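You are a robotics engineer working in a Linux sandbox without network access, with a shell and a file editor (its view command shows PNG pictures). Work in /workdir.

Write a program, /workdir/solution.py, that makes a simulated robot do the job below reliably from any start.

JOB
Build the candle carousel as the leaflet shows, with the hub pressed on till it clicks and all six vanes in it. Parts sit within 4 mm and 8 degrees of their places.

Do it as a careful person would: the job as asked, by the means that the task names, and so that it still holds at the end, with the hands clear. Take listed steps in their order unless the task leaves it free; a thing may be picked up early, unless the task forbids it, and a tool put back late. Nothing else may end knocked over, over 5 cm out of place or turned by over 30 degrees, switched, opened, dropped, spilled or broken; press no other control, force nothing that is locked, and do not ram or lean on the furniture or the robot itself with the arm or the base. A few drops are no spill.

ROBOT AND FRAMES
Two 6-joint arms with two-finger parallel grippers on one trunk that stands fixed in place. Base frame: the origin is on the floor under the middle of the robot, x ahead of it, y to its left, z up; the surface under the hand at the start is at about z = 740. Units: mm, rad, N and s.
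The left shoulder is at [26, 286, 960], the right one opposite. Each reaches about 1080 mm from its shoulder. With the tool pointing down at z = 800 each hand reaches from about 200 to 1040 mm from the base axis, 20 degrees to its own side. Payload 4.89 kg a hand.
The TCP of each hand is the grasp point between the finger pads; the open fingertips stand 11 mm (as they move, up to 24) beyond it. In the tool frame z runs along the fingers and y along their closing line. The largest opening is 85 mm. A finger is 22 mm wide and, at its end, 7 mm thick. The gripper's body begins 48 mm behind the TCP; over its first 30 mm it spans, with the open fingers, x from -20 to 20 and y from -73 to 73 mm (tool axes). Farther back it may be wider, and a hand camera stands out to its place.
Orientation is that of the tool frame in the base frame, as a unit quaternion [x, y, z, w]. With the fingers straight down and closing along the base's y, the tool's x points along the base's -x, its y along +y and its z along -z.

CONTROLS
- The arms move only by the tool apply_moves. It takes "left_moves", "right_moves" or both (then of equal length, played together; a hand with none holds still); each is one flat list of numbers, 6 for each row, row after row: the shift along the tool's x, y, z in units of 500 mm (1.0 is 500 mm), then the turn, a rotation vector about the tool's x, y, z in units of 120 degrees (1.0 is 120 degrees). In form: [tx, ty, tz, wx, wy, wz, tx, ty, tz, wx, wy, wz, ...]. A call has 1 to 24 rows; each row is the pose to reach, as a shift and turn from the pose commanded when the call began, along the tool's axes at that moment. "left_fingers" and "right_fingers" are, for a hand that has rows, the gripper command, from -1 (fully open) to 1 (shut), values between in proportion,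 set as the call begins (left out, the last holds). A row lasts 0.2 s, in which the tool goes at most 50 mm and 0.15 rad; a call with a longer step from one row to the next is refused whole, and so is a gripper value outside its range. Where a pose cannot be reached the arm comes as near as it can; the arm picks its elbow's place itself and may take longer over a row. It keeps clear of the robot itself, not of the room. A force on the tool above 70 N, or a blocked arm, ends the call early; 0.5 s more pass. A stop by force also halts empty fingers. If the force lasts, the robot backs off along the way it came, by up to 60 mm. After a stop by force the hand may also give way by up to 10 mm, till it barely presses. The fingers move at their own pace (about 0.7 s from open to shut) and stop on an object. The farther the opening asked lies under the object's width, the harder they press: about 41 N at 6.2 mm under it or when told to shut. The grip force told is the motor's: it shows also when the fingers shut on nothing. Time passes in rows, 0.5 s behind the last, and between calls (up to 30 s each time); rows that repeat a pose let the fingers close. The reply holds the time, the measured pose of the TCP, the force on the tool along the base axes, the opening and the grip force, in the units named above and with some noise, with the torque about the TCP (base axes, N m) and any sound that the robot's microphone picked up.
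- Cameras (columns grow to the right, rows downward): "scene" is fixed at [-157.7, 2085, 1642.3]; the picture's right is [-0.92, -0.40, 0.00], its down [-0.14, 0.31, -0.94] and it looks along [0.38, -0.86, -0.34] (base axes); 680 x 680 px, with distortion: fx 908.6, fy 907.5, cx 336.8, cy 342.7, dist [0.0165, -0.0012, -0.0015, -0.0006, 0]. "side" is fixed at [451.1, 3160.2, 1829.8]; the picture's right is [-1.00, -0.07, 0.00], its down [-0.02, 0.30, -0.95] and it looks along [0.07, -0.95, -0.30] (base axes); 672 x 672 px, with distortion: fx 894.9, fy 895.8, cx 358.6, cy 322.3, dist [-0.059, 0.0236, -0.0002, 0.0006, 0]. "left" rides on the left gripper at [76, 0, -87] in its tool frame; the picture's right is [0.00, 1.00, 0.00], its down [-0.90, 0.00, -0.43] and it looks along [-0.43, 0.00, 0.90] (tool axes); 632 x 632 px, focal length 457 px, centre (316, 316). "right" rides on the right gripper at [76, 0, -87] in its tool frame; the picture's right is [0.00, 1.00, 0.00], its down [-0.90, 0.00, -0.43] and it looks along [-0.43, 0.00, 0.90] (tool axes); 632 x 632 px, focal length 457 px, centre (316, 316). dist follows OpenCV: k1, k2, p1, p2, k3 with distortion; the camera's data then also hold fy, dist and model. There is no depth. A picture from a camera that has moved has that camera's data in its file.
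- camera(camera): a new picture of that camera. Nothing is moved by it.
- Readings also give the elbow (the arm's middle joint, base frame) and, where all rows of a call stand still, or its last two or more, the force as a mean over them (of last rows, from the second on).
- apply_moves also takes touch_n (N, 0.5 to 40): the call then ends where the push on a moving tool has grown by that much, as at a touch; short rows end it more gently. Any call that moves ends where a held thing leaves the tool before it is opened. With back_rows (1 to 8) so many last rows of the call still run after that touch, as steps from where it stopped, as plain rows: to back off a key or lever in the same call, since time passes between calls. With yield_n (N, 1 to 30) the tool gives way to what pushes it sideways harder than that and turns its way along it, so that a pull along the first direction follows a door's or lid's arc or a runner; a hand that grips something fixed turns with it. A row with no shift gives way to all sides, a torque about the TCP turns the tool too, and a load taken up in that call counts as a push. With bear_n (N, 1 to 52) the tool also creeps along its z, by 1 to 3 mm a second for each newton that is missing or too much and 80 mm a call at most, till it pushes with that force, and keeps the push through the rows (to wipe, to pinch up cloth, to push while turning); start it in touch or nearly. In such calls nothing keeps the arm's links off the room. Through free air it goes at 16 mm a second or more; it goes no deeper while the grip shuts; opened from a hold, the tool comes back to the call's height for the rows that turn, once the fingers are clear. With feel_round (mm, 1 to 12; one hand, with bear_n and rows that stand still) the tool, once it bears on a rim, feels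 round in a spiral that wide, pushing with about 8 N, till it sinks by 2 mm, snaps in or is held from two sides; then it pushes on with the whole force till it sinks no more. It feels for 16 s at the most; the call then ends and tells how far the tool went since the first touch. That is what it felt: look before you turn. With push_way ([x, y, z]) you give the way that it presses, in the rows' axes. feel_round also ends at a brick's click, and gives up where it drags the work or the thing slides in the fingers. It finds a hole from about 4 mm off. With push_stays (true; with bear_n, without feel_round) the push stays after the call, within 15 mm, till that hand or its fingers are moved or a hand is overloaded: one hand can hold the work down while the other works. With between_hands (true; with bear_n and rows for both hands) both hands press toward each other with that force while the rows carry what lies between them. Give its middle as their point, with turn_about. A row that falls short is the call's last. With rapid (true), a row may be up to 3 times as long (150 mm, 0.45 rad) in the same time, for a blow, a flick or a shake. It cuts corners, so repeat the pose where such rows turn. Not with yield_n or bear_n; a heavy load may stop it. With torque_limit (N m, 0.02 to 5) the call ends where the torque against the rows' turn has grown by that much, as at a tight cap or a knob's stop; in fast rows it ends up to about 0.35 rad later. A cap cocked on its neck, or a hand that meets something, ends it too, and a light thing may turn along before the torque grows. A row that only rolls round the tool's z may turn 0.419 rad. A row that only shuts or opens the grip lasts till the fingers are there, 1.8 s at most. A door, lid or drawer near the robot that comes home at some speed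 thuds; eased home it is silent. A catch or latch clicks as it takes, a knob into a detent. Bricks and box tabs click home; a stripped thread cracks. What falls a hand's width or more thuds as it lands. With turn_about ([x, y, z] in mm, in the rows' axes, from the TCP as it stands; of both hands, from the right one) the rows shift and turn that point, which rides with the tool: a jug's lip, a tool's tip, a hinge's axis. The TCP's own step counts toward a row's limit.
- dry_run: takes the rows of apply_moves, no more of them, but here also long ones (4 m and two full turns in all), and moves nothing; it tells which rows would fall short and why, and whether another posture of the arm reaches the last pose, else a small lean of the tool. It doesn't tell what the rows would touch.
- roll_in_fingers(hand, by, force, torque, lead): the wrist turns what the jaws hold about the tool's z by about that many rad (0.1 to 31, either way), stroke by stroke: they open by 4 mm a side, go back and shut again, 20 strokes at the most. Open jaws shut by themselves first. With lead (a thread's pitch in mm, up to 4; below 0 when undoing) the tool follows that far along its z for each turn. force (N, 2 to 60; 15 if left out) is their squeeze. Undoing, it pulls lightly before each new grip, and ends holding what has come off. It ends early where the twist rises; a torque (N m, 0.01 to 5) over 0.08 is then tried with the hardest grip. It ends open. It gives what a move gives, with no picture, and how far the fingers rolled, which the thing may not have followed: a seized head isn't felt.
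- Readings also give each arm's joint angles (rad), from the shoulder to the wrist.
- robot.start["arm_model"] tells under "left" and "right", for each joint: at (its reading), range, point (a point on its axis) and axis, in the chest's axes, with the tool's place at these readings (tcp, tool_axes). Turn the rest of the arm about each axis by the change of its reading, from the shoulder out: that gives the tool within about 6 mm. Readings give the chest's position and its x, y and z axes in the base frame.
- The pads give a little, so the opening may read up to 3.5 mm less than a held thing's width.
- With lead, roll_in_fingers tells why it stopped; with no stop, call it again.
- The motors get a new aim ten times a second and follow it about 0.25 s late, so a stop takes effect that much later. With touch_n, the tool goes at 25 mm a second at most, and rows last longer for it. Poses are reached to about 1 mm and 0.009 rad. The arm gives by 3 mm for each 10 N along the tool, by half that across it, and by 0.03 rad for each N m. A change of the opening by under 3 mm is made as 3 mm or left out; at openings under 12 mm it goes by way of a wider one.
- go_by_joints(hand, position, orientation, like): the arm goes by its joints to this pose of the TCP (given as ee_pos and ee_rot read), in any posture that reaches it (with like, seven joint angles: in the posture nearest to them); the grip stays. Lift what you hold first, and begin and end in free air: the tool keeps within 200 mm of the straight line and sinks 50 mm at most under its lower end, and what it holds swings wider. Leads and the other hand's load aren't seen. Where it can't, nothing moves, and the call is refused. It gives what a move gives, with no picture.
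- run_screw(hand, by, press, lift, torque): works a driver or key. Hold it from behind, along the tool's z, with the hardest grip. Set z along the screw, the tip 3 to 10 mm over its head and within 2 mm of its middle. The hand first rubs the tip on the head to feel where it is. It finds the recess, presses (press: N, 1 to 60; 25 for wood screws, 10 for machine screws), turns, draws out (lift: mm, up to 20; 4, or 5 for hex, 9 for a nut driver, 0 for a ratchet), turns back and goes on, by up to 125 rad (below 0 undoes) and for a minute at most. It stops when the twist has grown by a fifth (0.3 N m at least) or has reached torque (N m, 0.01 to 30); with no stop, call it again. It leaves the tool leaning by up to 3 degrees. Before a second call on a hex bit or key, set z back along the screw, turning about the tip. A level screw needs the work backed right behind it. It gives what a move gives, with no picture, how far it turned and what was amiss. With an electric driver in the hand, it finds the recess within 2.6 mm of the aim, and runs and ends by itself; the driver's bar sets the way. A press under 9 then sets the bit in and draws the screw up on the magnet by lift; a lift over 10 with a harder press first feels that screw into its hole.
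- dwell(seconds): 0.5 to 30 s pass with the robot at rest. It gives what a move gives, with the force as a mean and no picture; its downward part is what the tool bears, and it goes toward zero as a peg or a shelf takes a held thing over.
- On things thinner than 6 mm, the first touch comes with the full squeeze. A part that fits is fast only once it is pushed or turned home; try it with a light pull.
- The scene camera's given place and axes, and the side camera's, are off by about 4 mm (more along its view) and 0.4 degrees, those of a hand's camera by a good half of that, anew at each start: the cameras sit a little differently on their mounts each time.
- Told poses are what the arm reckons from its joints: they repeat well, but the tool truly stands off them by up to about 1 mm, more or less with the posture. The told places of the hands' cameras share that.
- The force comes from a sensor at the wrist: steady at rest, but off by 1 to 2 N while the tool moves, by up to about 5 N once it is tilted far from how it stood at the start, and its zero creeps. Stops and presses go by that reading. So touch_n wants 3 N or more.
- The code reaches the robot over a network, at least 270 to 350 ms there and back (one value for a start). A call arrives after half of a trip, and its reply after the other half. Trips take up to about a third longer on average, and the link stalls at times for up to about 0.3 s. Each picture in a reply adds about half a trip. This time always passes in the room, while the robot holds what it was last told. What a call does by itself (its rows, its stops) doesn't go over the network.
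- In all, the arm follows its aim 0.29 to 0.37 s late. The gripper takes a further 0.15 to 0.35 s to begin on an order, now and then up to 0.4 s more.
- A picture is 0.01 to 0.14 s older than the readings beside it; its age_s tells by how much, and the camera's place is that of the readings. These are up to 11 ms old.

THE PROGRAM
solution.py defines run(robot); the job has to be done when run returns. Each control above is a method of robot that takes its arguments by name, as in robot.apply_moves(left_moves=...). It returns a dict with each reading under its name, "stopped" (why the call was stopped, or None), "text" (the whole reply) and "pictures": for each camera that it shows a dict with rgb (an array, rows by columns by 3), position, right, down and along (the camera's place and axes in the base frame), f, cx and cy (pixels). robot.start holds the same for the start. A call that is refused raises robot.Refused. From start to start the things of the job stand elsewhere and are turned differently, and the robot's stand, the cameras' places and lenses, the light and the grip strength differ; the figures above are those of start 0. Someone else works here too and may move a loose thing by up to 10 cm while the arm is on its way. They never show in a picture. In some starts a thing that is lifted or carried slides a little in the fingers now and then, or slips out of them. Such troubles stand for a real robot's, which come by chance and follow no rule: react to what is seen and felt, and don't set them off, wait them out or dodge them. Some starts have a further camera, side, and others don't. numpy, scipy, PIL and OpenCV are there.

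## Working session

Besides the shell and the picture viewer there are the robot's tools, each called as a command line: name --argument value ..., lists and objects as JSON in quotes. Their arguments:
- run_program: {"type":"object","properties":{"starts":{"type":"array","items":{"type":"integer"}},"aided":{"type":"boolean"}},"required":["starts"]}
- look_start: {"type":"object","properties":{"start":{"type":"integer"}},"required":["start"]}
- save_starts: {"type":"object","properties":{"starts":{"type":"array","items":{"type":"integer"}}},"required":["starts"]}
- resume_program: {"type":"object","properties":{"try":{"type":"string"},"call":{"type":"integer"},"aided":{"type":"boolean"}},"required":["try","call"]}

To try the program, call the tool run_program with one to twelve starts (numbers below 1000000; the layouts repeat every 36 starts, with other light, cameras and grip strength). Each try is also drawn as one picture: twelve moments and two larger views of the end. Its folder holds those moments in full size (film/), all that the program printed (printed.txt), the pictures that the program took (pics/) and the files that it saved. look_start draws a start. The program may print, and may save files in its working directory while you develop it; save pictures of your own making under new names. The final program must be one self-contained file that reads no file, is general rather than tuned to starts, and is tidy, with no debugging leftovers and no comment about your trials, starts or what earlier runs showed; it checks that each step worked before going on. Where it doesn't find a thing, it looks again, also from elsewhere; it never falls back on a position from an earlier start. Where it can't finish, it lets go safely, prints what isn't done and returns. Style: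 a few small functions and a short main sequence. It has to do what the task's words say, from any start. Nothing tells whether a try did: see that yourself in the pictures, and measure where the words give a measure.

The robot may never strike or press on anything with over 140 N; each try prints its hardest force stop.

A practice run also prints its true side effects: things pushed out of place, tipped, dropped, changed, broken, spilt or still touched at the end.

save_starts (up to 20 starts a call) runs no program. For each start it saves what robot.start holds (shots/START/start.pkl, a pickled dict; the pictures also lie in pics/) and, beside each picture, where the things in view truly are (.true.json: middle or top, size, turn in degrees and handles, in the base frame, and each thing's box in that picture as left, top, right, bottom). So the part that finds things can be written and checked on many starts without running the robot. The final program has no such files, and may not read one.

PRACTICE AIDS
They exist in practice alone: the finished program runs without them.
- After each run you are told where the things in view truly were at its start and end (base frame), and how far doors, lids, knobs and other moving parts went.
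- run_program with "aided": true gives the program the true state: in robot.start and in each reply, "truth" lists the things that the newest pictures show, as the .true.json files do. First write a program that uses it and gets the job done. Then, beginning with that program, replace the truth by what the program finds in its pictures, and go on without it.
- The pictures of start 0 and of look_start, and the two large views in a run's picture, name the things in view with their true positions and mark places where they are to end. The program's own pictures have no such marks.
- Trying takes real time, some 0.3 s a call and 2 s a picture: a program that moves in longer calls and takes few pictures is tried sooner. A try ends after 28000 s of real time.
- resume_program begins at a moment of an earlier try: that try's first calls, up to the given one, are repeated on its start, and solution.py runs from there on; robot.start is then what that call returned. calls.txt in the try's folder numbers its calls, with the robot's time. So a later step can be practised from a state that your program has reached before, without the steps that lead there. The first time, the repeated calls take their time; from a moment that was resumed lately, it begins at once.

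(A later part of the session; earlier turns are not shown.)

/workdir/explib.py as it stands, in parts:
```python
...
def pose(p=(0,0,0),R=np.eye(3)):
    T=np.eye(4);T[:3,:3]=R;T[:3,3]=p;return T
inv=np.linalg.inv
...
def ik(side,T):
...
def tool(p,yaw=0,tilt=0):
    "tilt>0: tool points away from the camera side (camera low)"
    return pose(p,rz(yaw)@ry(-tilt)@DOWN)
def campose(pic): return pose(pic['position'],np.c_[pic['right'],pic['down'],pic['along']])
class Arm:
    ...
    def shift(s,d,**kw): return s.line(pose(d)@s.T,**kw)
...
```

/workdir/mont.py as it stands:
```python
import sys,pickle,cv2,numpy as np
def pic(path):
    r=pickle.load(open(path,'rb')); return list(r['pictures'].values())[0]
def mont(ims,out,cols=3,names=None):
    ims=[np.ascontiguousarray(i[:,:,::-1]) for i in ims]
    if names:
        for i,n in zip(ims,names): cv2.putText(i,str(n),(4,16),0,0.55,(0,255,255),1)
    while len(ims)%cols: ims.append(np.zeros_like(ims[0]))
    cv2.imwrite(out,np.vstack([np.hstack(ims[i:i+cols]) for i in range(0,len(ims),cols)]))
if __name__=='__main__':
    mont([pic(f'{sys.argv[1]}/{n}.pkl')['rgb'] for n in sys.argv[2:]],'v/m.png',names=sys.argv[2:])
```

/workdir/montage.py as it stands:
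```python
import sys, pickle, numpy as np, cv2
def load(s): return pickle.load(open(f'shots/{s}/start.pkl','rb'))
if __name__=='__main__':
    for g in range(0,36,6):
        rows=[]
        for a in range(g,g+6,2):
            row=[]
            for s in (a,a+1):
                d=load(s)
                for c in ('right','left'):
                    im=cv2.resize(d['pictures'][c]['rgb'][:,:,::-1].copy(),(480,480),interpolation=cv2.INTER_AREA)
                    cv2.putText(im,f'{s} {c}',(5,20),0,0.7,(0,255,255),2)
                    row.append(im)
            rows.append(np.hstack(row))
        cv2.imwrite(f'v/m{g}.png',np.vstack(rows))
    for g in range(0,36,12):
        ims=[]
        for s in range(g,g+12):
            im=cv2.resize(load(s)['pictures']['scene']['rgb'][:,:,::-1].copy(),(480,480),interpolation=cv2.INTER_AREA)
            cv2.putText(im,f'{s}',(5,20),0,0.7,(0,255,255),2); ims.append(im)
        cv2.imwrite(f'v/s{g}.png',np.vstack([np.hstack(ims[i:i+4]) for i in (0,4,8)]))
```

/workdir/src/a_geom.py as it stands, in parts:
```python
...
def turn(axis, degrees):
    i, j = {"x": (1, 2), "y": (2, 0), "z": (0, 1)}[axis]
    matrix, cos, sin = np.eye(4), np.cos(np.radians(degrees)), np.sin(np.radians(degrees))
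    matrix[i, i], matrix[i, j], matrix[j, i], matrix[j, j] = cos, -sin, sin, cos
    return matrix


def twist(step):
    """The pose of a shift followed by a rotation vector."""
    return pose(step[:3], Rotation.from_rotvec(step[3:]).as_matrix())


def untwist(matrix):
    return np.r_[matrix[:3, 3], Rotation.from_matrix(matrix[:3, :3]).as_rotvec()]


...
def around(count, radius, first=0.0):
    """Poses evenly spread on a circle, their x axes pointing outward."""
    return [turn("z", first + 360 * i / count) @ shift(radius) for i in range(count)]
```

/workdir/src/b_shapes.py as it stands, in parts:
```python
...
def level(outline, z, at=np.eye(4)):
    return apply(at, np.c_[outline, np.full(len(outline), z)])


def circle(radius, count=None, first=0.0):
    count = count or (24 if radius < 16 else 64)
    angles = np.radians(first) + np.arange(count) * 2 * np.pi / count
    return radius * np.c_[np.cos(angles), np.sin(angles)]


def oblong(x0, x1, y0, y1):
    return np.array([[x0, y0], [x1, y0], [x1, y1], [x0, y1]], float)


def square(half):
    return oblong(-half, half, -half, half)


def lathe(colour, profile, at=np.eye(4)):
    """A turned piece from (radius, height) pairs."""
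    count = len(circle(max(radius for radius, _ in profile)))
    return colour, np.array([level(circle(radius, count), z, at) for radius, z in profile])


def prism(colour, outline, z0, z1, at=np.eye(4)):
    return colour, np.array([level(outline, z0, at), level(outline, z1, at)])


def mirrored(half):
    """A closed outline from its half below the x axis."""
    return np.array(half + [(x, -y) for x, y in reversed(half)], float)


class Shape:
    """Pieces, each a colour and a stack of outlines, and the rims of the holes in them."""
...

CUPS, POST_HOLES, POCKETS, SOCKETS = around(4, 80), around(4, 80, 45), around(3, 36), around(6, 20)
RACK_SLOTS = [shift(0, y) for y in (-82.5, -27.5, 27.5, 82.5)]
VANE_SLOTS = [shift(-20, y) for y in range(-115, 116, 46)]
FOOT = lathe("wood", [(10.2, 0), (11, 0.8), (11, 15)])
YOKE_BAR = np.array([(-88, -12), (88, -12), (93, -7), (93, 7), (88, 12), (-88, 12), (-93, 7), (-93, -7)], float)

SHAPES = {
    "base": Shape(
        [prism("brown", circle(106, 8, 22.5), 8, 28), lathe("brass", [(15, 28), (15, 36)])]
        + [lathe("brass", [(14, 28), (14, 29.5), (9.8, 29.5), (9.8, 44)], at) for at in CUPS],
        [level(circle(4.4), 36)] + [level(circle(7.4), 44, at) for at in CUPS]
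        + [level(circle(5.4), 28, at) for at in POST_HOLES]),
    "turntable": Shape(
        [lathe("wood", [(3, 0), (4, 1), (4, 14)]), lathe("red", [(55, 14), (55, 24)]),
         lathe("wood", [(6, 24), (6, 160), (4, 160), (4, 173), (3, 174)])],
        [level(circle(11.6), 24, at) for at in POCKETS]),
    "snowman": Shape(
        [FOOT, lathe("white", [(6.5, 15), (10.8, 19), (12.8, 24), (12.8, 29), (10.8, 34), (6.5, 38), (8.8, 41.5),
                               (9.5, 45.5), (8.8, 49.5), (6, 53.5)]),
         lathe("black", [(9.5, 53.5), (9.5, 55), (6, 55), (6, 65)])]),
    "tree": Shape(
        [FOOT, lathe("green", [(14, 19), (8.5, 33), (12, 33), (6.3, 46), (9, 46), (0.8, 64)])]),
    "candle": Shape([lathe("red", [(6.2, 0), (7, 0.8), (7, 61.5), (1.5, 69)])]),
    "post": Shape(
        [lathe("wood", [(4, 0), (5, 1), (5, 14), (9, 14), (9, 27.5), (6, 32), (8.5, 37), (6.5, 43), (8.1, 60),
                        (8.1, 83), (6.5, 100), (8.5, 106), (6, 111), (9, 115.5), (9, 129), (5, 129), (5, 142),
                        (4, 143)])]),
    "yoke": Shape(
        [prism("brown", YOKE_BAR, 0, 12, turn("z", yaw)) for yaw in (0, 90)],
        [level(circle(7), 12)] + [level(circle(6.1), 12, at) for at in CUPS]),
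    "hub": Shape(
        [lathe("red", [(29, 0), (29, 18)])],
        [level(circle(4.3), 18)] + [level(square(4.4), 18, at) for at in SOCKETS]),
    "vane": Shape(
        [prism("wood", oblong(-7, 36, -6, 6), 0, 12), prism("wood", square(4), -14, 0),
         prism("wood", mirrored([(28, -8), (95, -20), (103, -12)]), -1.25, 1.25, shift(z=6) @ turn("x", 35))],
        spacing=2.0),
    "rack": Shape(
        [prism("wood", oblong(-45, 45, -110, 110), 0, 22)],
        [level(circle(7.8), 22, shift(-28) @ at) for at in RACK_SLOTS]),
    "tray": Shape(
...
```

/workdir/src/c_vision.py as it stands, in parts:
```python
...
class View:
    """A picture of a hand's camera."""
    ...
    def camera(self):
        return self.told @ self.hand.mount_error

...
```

View /workdir/v/m.png

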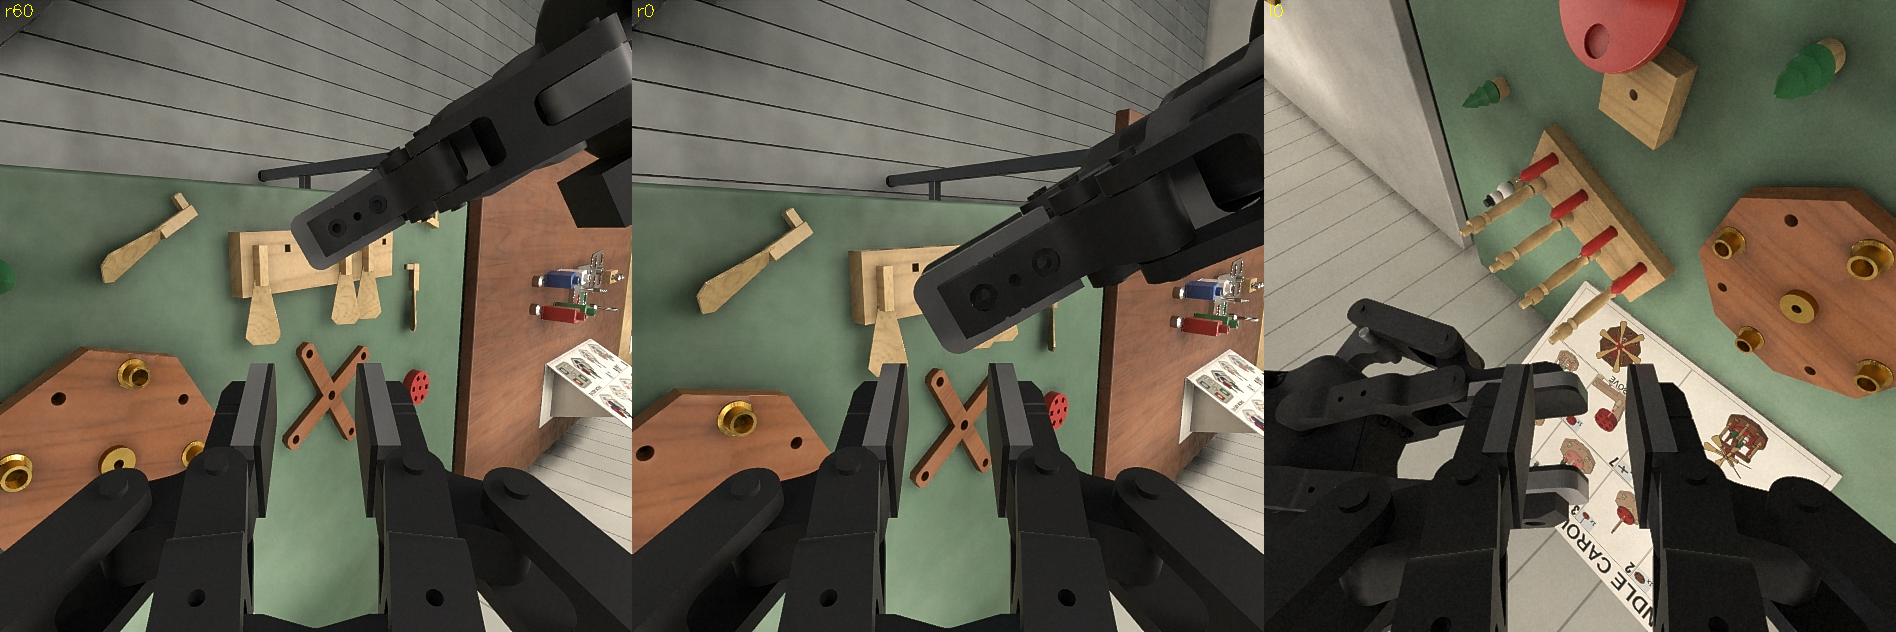

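```bash
cd /workdir
python3 - <<'E'
from explib import *
from montage import load
M=[]
for s in range(36):
    d=load(s)
    for n in ('left','right'):
        M.append(inv(pose(d[n+'_ee_pos'],Rot.from_quat(d[n+'_ee_rot']).as_matrix()))@campose(d['pictures'][n]))
M=np.array(M);print(M.mean(0).round(4),M.std(0).round(4))
print(d['arm_model']['right'] if 'arm_model' in d else d.keys())
p=d['pictures']['left'];print({k:v for k,v in p.items() if k!='rgb'})
print(sorted(set((round(load(s)['pictures'][n]['f'],1),load(s)['pictures'][n]['cx'],load(s)['pictures'][n]['rgb'].shape,str(load(s)['pictures'][n].get('dist'))) for s in range(36) for n in ('left','right'))))
E
python3 mont.py runs/005_start0 hand85 hand20 handside85
```

```text
[[-3.00000e-04 -9.02600e-01 -4.30400e-01  7.56809e+01]
 [ 1.00000e+00 -3.00000e-04  0.00000e+00  1.24400e-01]
 [-1.00000e-04 -4.30400e-01  9.02600e-01 -8.74093e+01]
 [ 0.00000e+00  0.00000e+00  0.00000e+00  1.00000e+00]] [[1.200e-03 4.000e-04 8.000e-04 4.492e-01]
 [0.000e+00 1.200e-03 1.000e-03 5.630e-01]
 [1.000e-03 8.000e-04 4.000e-04 2.461e-01]
 [0.000e+00 0.000e+00 0.000e+00 0.000e+00]]
{'at': [0.2604, 0.22393, 0.0, 1.51442, 1.7387, 1.57027, 0.26005], 'range': [[-2.96706, 2.96706], [-1.65806, 1.95477], [0.0, 0.0], [0.03491, 2.86234], [-1.15192, 4.76475], [-2.96706, 2.96706], [-3.05433, 3.05433]], 'point': [[60.0, -420.0, 0.0], [24.5, -286.7, 0.0], [24.5, -286.7, 0.0], [149.4, -388.9, 414.4], [522.9, -289.4, 349.0], [490.2, -166.7, 349.0], [586.8, -140.9, 249.0]], 'axis': [[0.0, 0.0, 1.0], [-0.2574, 0.9663, 0.0], [0.0, 0.0, 0.0], [-0.2574, 0.9663, 0.0], [0.2574, -0.9663, 0.0], [-0.9663, -0.2574, -0.0002], [0.0, 0.0006, -1.0]], 'slides': [False, False, False, False, False, False, False], 'tcp': [586.8, -140.8, 107.0], 'tool_axes': [[-1.0, -0.0003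, 0.0], [-0.0003, 1.0, 0.0006], [0.0, 0.0006, -1.0]]}
{'position': array([ 502.,  278., 1106.]), 'right': array([-6.e-04,  1.e+00,  5.e-04]), 'down': array([9.028e-01, 4.000e-04, 4.301e-01]), 'along': array([ 4.301e-01,  8.000e-04, -9.028e-01]), 'f': 457.4, 'cx': 316.0, 'cy': 316.0, 'age_s': 0.042}
[(457.4, 316.0, (632, 632, 3), 'None')]
```

View /workdir/v/m.png

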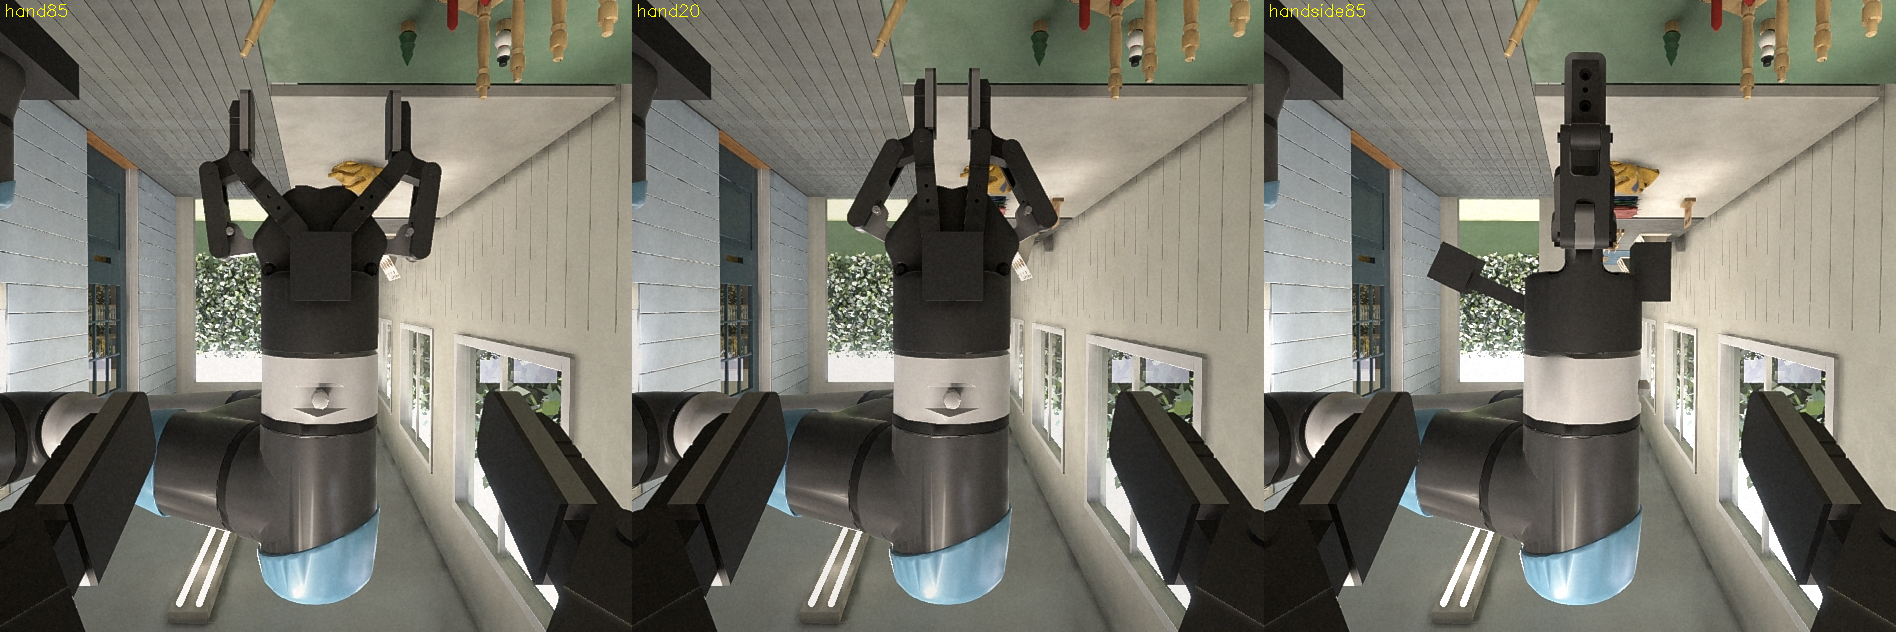

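```bash
cd /workdir; python3 - <<'E'
import pickle,json
for n in ['005_start0/baseR1','005_start0/hub1','006_start36/r0']:
    r=pickle.load(open(f'runs/{n}.pkl','rb'));p=list(r['pictures'].values())[0]
    print({k:v for k,v in p.items() if k!='rgb'}, [k for k in r if k not in('pictures','last')], r['text'][:600])
print(open('runs/006_start36/pics/005_right.json').read())
E
python3 calib0.py | tail -16
```

```text
{'position': array([ 643.2,    7.3, 1010.7]), 'right': array([ 0.0018,  1.    , -0.0019]), 'down': array([ 8.076e-01, -4.000e-04,  5.896e-01]), 'along': array([ 0.5896, -0.0026, -0.8076]), 'f': 457.4, 'cx': 316.0, 'cy': 316.0, 'age_s': 0.037} ['stopped', 'text', 'taken', 'truth'] taken
{'position': array([780.4, 500.6, 950. ]), 'right': array([ 0.006 ,  1.    , -0.0011]), 'down': array([ 0.9804, -0.0057,  0.1969]), 'along': array([ 0.1969, -0.0023, -0.9804]), 'f': 457.4, 'cx': 316.0, 'cy': 316.0, 'age_s': 0.02} ['stopped', 'text', 'taken', 'truth'] taken
{'position': array([ 534.7,  -88.4, 1118.5]), 'right': array([-0.0054,  0.704 ,  0.7102]), 'down': array([ 0.9824, -0.129 ,  0.1353]), 'along': array([ 0.1868,  0.6984, -0.6909]), 'f': 457.4, 'cx': 316.0, 'cy': 316.0, 'age_s': 0.044} ['stopped', 'text', 'taken', 'truth'] taken
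{"position": [660.7, -132.4, 1064.3], "right": [-0.3384, 0.941, -0.0005], "down": [0.7142, 0.2572, 0.6509], "along": [0.6126, 0.2198, -0.7591], "f": 457.4, "cx": 316.0, "cy": 316.0, "age_s": 0.022}
R 5 [-0.8   0.37  0.27] [-1.7  1.1  1.7] [735.6, -42.4, 931.9]
R 6 [-0.38  0.59  0.51] [-1.   0.5  1.4] [691.9, -28.5, 902.6]
L 1 [0.6  1.08 0.63] [-2.3  0.7  0.7] [734.4, 6.3, 938.9]
L 2 [0.61 0.39 0.89] [-1.7  0.6  1.9] [742.4, 23.2, 938.5]
L 3 [0.15 0.39 0.55] [-0.6  0.5  0.6] [755.0, 11.6, 940.0]
L 4 [0.26 0.98 0.37] [-2.2  0.8  0.5] [759.0, 15.4, 939.5]
L 5 [-0.21  0.78  0.53] [-0.9  0.7  1.3] [736.1, 56.3, 931.0]
L 6 [0.25 0.4  0.68] [-0.9  0.1 -0.3] [691.8, 42.1, 902.6]
0 0.20338286309402942 [ 7.5188e+02  7.7700e+00 -1.0536e+02  7.9740e+01  7.6803e+02  7.7623e+02
 -6.6000e-01 -2.1500e+00 -3.3700e+00 -2.5000e+00  3.1400e+00  4.1000e-01
 -3.7000e-01 -1.1300e+00  3.3700e+00 -5.9000e-01  6.1000e-01 -3.8000e-01
  1.2200e+00 -3.4000e-01  4.0000e-01]
1 0.2560696624242459 [ 7.5232e+02  7.3400e+00 -1.0530e+02  8.0670e+01  7.6770e+02  7.7598e+02
 -4.3000e-01 -1.4400e+00 -6.0100e+00 -2.8000e+00  2.2700e+00 -9.1000e-01
 -1.0500e+00 -5.0000e-01  6.3000e-01 -1.4400e+00  3.8100e+00 -1.7000e-01
  6.0000e-01 -5.3000e-01  9.0000e-02]
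```

```bash
cd /workdir; python3 - <<'E'
s=open('src/b_shapes.py').read()
i=s.index('CUPS, POST_HOLES')
s=s[:i]+'''CUPS, POST_HOLES, POCKETS, SOCKETS = around(4, 80), around(4, 80, 45), around(3, 36), around(6, 20)
RACK_SLOTS = [shift(0, y) for y in (-82.5, -27.5, 27.5, 82.5)]
VANE_SLOTS = [shift(-15, y) for y in range(-115, 116, 46)]
FOOT = lathe("wood", [(10.2, 0), (11, 0.8), (11, 15)])
YOKE_BAR = mirrored([(-93, -7), (-88, -12), (88, -12), (93, -7)])

SHAPES = {
    "base": Shape(
        [prism("brown", circle(106, 8, 22.5), 8, 28), lathe("brass", [(15, 28), (15, 36)])]
        + [lathe("brass", [(13.7, 28), (13.7, 29.7), (9.8, 29.7), (9.8, 44)], at) for at in CUPS],
        [level(circle(4.4), 36)] + [level(circle(7.4), 44, at) for at in CUPS]
        + [level(circle(5.4), 28, at) for at in POST_HOLES]),
    "turntable": Shape(
        [lathe("wood", [(3, 0), (4, 1), (4, 24.5)]), lathe("red", [(55, 24.5), (55, 34.5)]),
         lathe("wood", [(6, 34.5), (6, 158), (4, 158), (4, 173), (3, 174)])],
        [level(circle(12), 34.5, at) for at in POCKETS]),
    "snowman": Shape(
        [FOOT, lathe("white", [(6.5, 15), (10.8, 19), (12.8, 24), (12.8, 29), (10.8, 34), (6.5, 38), (8.8, 41.5),
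                               (9.5, 45.5), (8.8, 49.5), (6, 53.5)]),
         lathe("black", [(9.5, 53.5), (9.5, 55), (6, 55), (6, 65)])]),
    "tree": Shape([FOOT, lathe("green", [(14, 19), (8.5, 33), (12, 33), (6.3, 46), (9, 46), (0.8, 64)])]),
    "candle": Shape([lathe("red", [(6.2, 0), (7, 0.8), (7, 61.5), (1.5, 69)])]),
    "post": Shape(
        [lathe("wood", [(4, 0), (5, 1), (5, 14), (9, 14), (9, 27.5), (6, 32), (8.5, 37), (6.5, 43), (8.1, 60),
                        (8.1, 83), (6.5, 100), (8.5, 106), (6, 111), (9, 115.5), (9, 129), (5, 129), (5, 142),
                        (4, 143)])]),
    "yoke": Shape(
        [prism("brown", YOKE_BAR, 0, 12, turn("z", yaw)) for yaw in (0, 90)],
        [level(circle(7), 12)] + [level(circle(6.05), 12, at) for at in CUPS]),
    "hub": Shape(
        [lathe("red", [(29, 0), (29, 18)])],
        [level(circle(4.2), 18)] + [level(square(4.3), 18, at) for at in SOCKETS]),
    "vane": Shape(
        [prism("wood", oblong(-6, 38, -6, 6), 0, 12), prism("wood", square(4), -14, 0),
         prism("wood", mirrored([(30, -7), (95, -20), (104, -12)]), -1.2, 1.2, shift(z=6) @ turn("x", 35))],
        spacing=2.0),
    "rack": Shape(
        [prism("wood", oblong(-48, 48, -110, 110), 0, 22)],
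        [level(circle(7.8), 22, shift(-28) @ at) for at in RACK_SLOTS]),
    "tray": Shape(
        [prism("wood", oblong(-35, 35, -135, 135), 0, 22)], [level(square(4.4), 22, at) for at in VANE_SLOTS]),
    "block": Shape([prism("wood", square(35), 0, 28)], [level(circle(4.4), 28)]),
    "leaflet": Shape([prism("white", oblong(0, 311, -210, 210), -3, 0, turn("y", -60))], spacing=5.0),
}
'''
open('src/b_shapes.py','w').write(s)
E
cat > src/d_robot.py <<'E'
# ---------------------------------------------------------------- the arms

MOUNT = shift(75.7, 0, -87.4) @ turn("y", -25.49) @ turn("z", 90)
DOWN = turn("y", 180)
PAN_AXIS = np.array([60.0, -420, 960])
LOWEST, HIGHEST = np.array([[-100, -60, 14, -75, -65, -170], [100, 105, 158, 75, 65, 170]])


class Hand:
    """An arm with its gripper and camera. The left arm is the right one mirrored.

    A posture holds, in degrees: pan, shoulder, elbow, the tool's lean in and out of the arm's plane, and its roll.
    """

    def __init__(self, side):
        self.side, self.mirror = side, np.diag([1.0, -1 if side == "left" else 1, 1, 1])
        self.mount_error, self.load = np.eye(4), None

    def read(self, reply):
        self.at = pose(reply[self.side + "_ee_pos"], Rotation.from_quat(reply[self.side + "_ee_rot"]).as_matrix())
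        self.gap = reply[self.side + "_finger_gap"]

    def posture(self, at, spare=0):
        """The posture that reaches the pose with so many degrees to spare, or None."""
        at = self.mirror @ at @ self.mirror
        x, y, z = at[:3, 3] - 242 * at[:3, 2] - PAN_AXIS
        radius = np.sqrt(max(x * x + y * y - 134 ** 2, 1))
        pan = np.degrees(np.arctan2(y, x) - np.arctan2(134, radius))
        axes = (turn("z", -pan) @ at)[:3, :3]
        lean = np.arctan2(-axes[0, 2], -axes[2, 2])
        out, up = radius - 100 * np.cos(lean), z + 100 * np.sin(lean)
        elbow = np.arccos(np.clip((out ** 2 + up ** 2 - 425 ** 2 - 392 ** 2) / (2 * 425 * 392), -1, 1))
        shoulder = np.arctan2(out, up) - np.arctan2(392 * np.sin(elbow), 425 + 392 * np.cos(elbow))
        forward = np.array([np.cos(lean), 0, -np.sin(lean)]) @ axes
        roll = np.arctan2(forward[1], -forward[0])
        angles = np.r_[pan, np.degrees([shoulder, elbow, lean, np.arcsin(np.clip(axes[1, 2], -1, 1)), roll])]
        free = 35 < angles[1] + angles[2] - angles[3] < 235
        return angles if free and (angles > LOWEST + spare).all() and (angles < HIGHEST - spare).all() else None

    def chain(self, angles):
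        """The poses of the elbow, the three wrist joints and the tool."""
        pan, shoulder, elbow, lean, aside, roll = angles
        links = [pose(PAN_AXIS) @ turn("z", pan) @ turn("y", shoulder) @ shift(z=425), turn("y", elbow) @ shift(z=392),
                 shift(y=134), turn("y", lean - shoulder - elbow) @ shift(100),
                 turn("x", aside) @ DOWN @ turn("z", roll) @ shift(z=242)]
        return self.mirror @ np.array(list(itertools.accumulate(links, np.matmul))) @ self.mirror

    def sweep(self, postures, step=45):
        """Tool poses a row apart while the joints go through the postures; it pauses at each of them."""
        poses = []
        for start, end in zip(postures, postures[1:]):
            rough = [self.chain(angles)[-1] for angles in np.linspace(start, end, 6)]
            count = int(5 * max(rows_between(a, b, step) for a, b in zip(rough, rough[1:])) + 0.99)
            poses += [self.chain(angles)[-1] for angles in np.linspace(start, end, count + 1)[1:]]
            poses += poses[-1:] * (count > 0)
        return poses


def rows_between(start, end, step):
    move = untwist(inv(start) @ end)
    return max(norm(move[:3]) / step, norm(move[3:]) / 0.135)


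def line(start, end, step=45):
    """Tool poses a row apart on the straight way to the end."""
    count, move = int(rows_between(start, end, step)) + 1, untwist(inv(start) @ end)
    return [start @ twist(move * (i + 1) / count) for i in range(count)]


class Bench:
    """The robot, and what it knows of the things on the table."""

    def __init__(self, robot):
        self.robot, self.hands, self.things = robot, [Hand(side) for side in SIDES], []
        self.read(robot.start)

    def read(self, reply):
        self.reply = reply
        for hand in self.hands:
            hand.read(reply)

    def play(self, paths, gap=None, **options):
        """Runs the hands along their paths together. Returns why it was stopped, or None."""
        count = max(map(len, paths.values()))
        for first in range(0, count, 24):
            for hand, path in paths.items():
                rows = (path + path[-1:] * count)[first:min(first + 24, count)]
                moves = np.array([untwist(inv(hand.at) @ at) for at in rows]) / np.repeat([500, np.radians(120)], 3)
                options[hand.side + "_moves"] = moves.ravel().tolist()
                if gap is not None:
                    options[hand.side + "_fingers"] = float(np.clip(1 - 2 * gap / 85, -1, 1))
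            self.read(self.robot.apply_moves(**options))
            if self.reply["stopped"]:
                break
        return self.reply["stopped"]

    def look(self, hand):
        view = View(self.robot.camera(camera=hand.side)["pictures"][hand.side], hand)
        hand.at = view.told @ inv(MOUNT)
        return view
E
cat > build.sh <<'E'
#!/bin/sh
cd /workdir && cat src/[a-z]_*.py | python3 -c "import sys; print(sys.stdin.read().rstrip())" > ${1:-solution.py}
E
chmod +x build.sh
printf '\n\n' >> src/b_shapes.py; printf '\n\n' >> src/d_robot.py
python3 - <<'E'
from dev import *
import explib
print(MOUNT.round(4))
for side in SIDES:
    h=Hand(side)
    for k in range(3):
        T=shift(600+50*k,100,900)@turn('z',40*k-50)@turn('y',20*k-10)@turn('x',15)@DOWN
        q=h.posture(T);print(q.round(1),np.abs(h.chain(q)[-1]-T).max().round(6),np.degrees(explib.ik(side,T)).round(1))
    for x,y,yaw in [(500,150,0),(500,450,0),(780,450,0),(780,150,0),(720,220,-90),(720,480,-90)]:
        T=shift(x,-y,1085)@turn('z',-yaw)@DOWN
        print(h.posture(h.mirror@T@h.mirror).round(0))
import timeit
print(timeit.timeit(lambda:h.posture(T),number=1000),timeit.timeit(lambda:h.chain(q),number=1000))
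E
cat > solution.py <<'E'
import sys; sys.path.insert(0,'/workdir')
from dev import *
SURVEY=[(500,150,0),(500,450,0),(780,450,0),(780,150,0),(720,220,90),(720,480,90)]
def run(robot):
    t0=time.time()
    b=Bench(robot);rec=[]
    for i,(x,y,yaw) in enumerate(SURVEY):
        paths={}
        for h in b.hands:
            T=h.mirror@shift(x,-y,1085)@turn('z',yaw)@DOWN@h.mirror
            up=shift(z=max(1085-h.at[2,3],0))@h.at
            paths[h]=h.sweep([h.posture(a) for a in ([h.at,up,T] if i==0 else [h.at,T])])
        s=b.play(paths)
        if s: print(s)
        for h in b.hands:
            r=robot.camera(camera=h.side);rec.append((h.side,r['pictures'][h.side],h.gap,h.at))
    pickle.dump(rec,open('survey.pkl','wb'));print('real',round(time.time()-t0))
E
```

```text
[[  0.      -0.9027  -0.4304  75.7   ]
 [  1.       0.       0.       0.    ]
 [  0.      -0.4304   0.9027 -87.4   ]
 [  0.       0.       0.       1.    ]]
[ 21.7  21.8 108.2 -15.9  -8.5 -28.2] 0.0 [ 21.7  21.8 108.2 145.8  98.5 -28.2]
[ 21.6  37.3  74.6  12.8 -12.7  11.7] 0.0 [ 21.6  37.3  74.6  99.  102.7  11.7]
[13.  55.4 41.2 32.3  8.1 36.6] 0.0 [13.  55.4 41.2 64.3 81.9 36.6]
[16.  1. 97. -0. -0. 16.]
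[-22.  -9. 107.  -0.   0. -22.]
[-13.  31.  59.  -0.   0. -13.]
[11. 39. 46. -0. -0. 11.]
[  6.  26.  67.  -0.   0. -84.]
[ -17.   22.   72.    0.    0. -107.]
[ 36.5  35.5  85.7 -15.8  -8.7  83.9] 0.0 [ 36.5  35.5  85.7 137.   98.7  83.9]
[26.  42.9 68.5 -1.  17.9 37.5] 0.0 [ 26.   42.9  68.5 112.4  72.1  37.5]
Traceback (most recent call last):
  File "<stdin>", line 8, in <module>
AttributeError: 'NoneType' object has no attribute 'round'
```

```bash
cd /workdir; python3 - <<'E'
from dev import *
import explib
h=Hand('right');k=2
T=shift(600+50*k,100,900)@turn('z',40*k-50)@turn('y',20*k-10)@turn('x',15)@DOWN
print(h.posture(T),explib.ik('right',T))
T=shift(600,0,1000)@DOWN;q=h.posture(T)
import timeit
print(timeit.timeit(lambda:h.posture(T),number=1000),timeit.timeit(lambda:h.chain(q),number=1000))
from montage import load
for s in range(36):
    d=load(s);print([h.posture(pose(d[h.side+'_ee_pos'],Rotation.from_quat(d[h.side+'_ee_rot']).as_matrix())) is not None for h in map(Hand,SIDES)],end='')
E
```

```text
None None
0.0411868979999781 0.052067895000163844
[True, True][True, True][True, True][True, True][True, True][True, True][True, True][True, True][True, True][True, True][True, True][True, True][True, True][True, True][True, True][True, True][True, True][True, True][True, True][True, True][True, True][True, True][True, True][True, True][True, True][True, True][True, True][True, True][True, True][True, True][True, True][True, True][True, True][True, True][True, True][True, True]
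```

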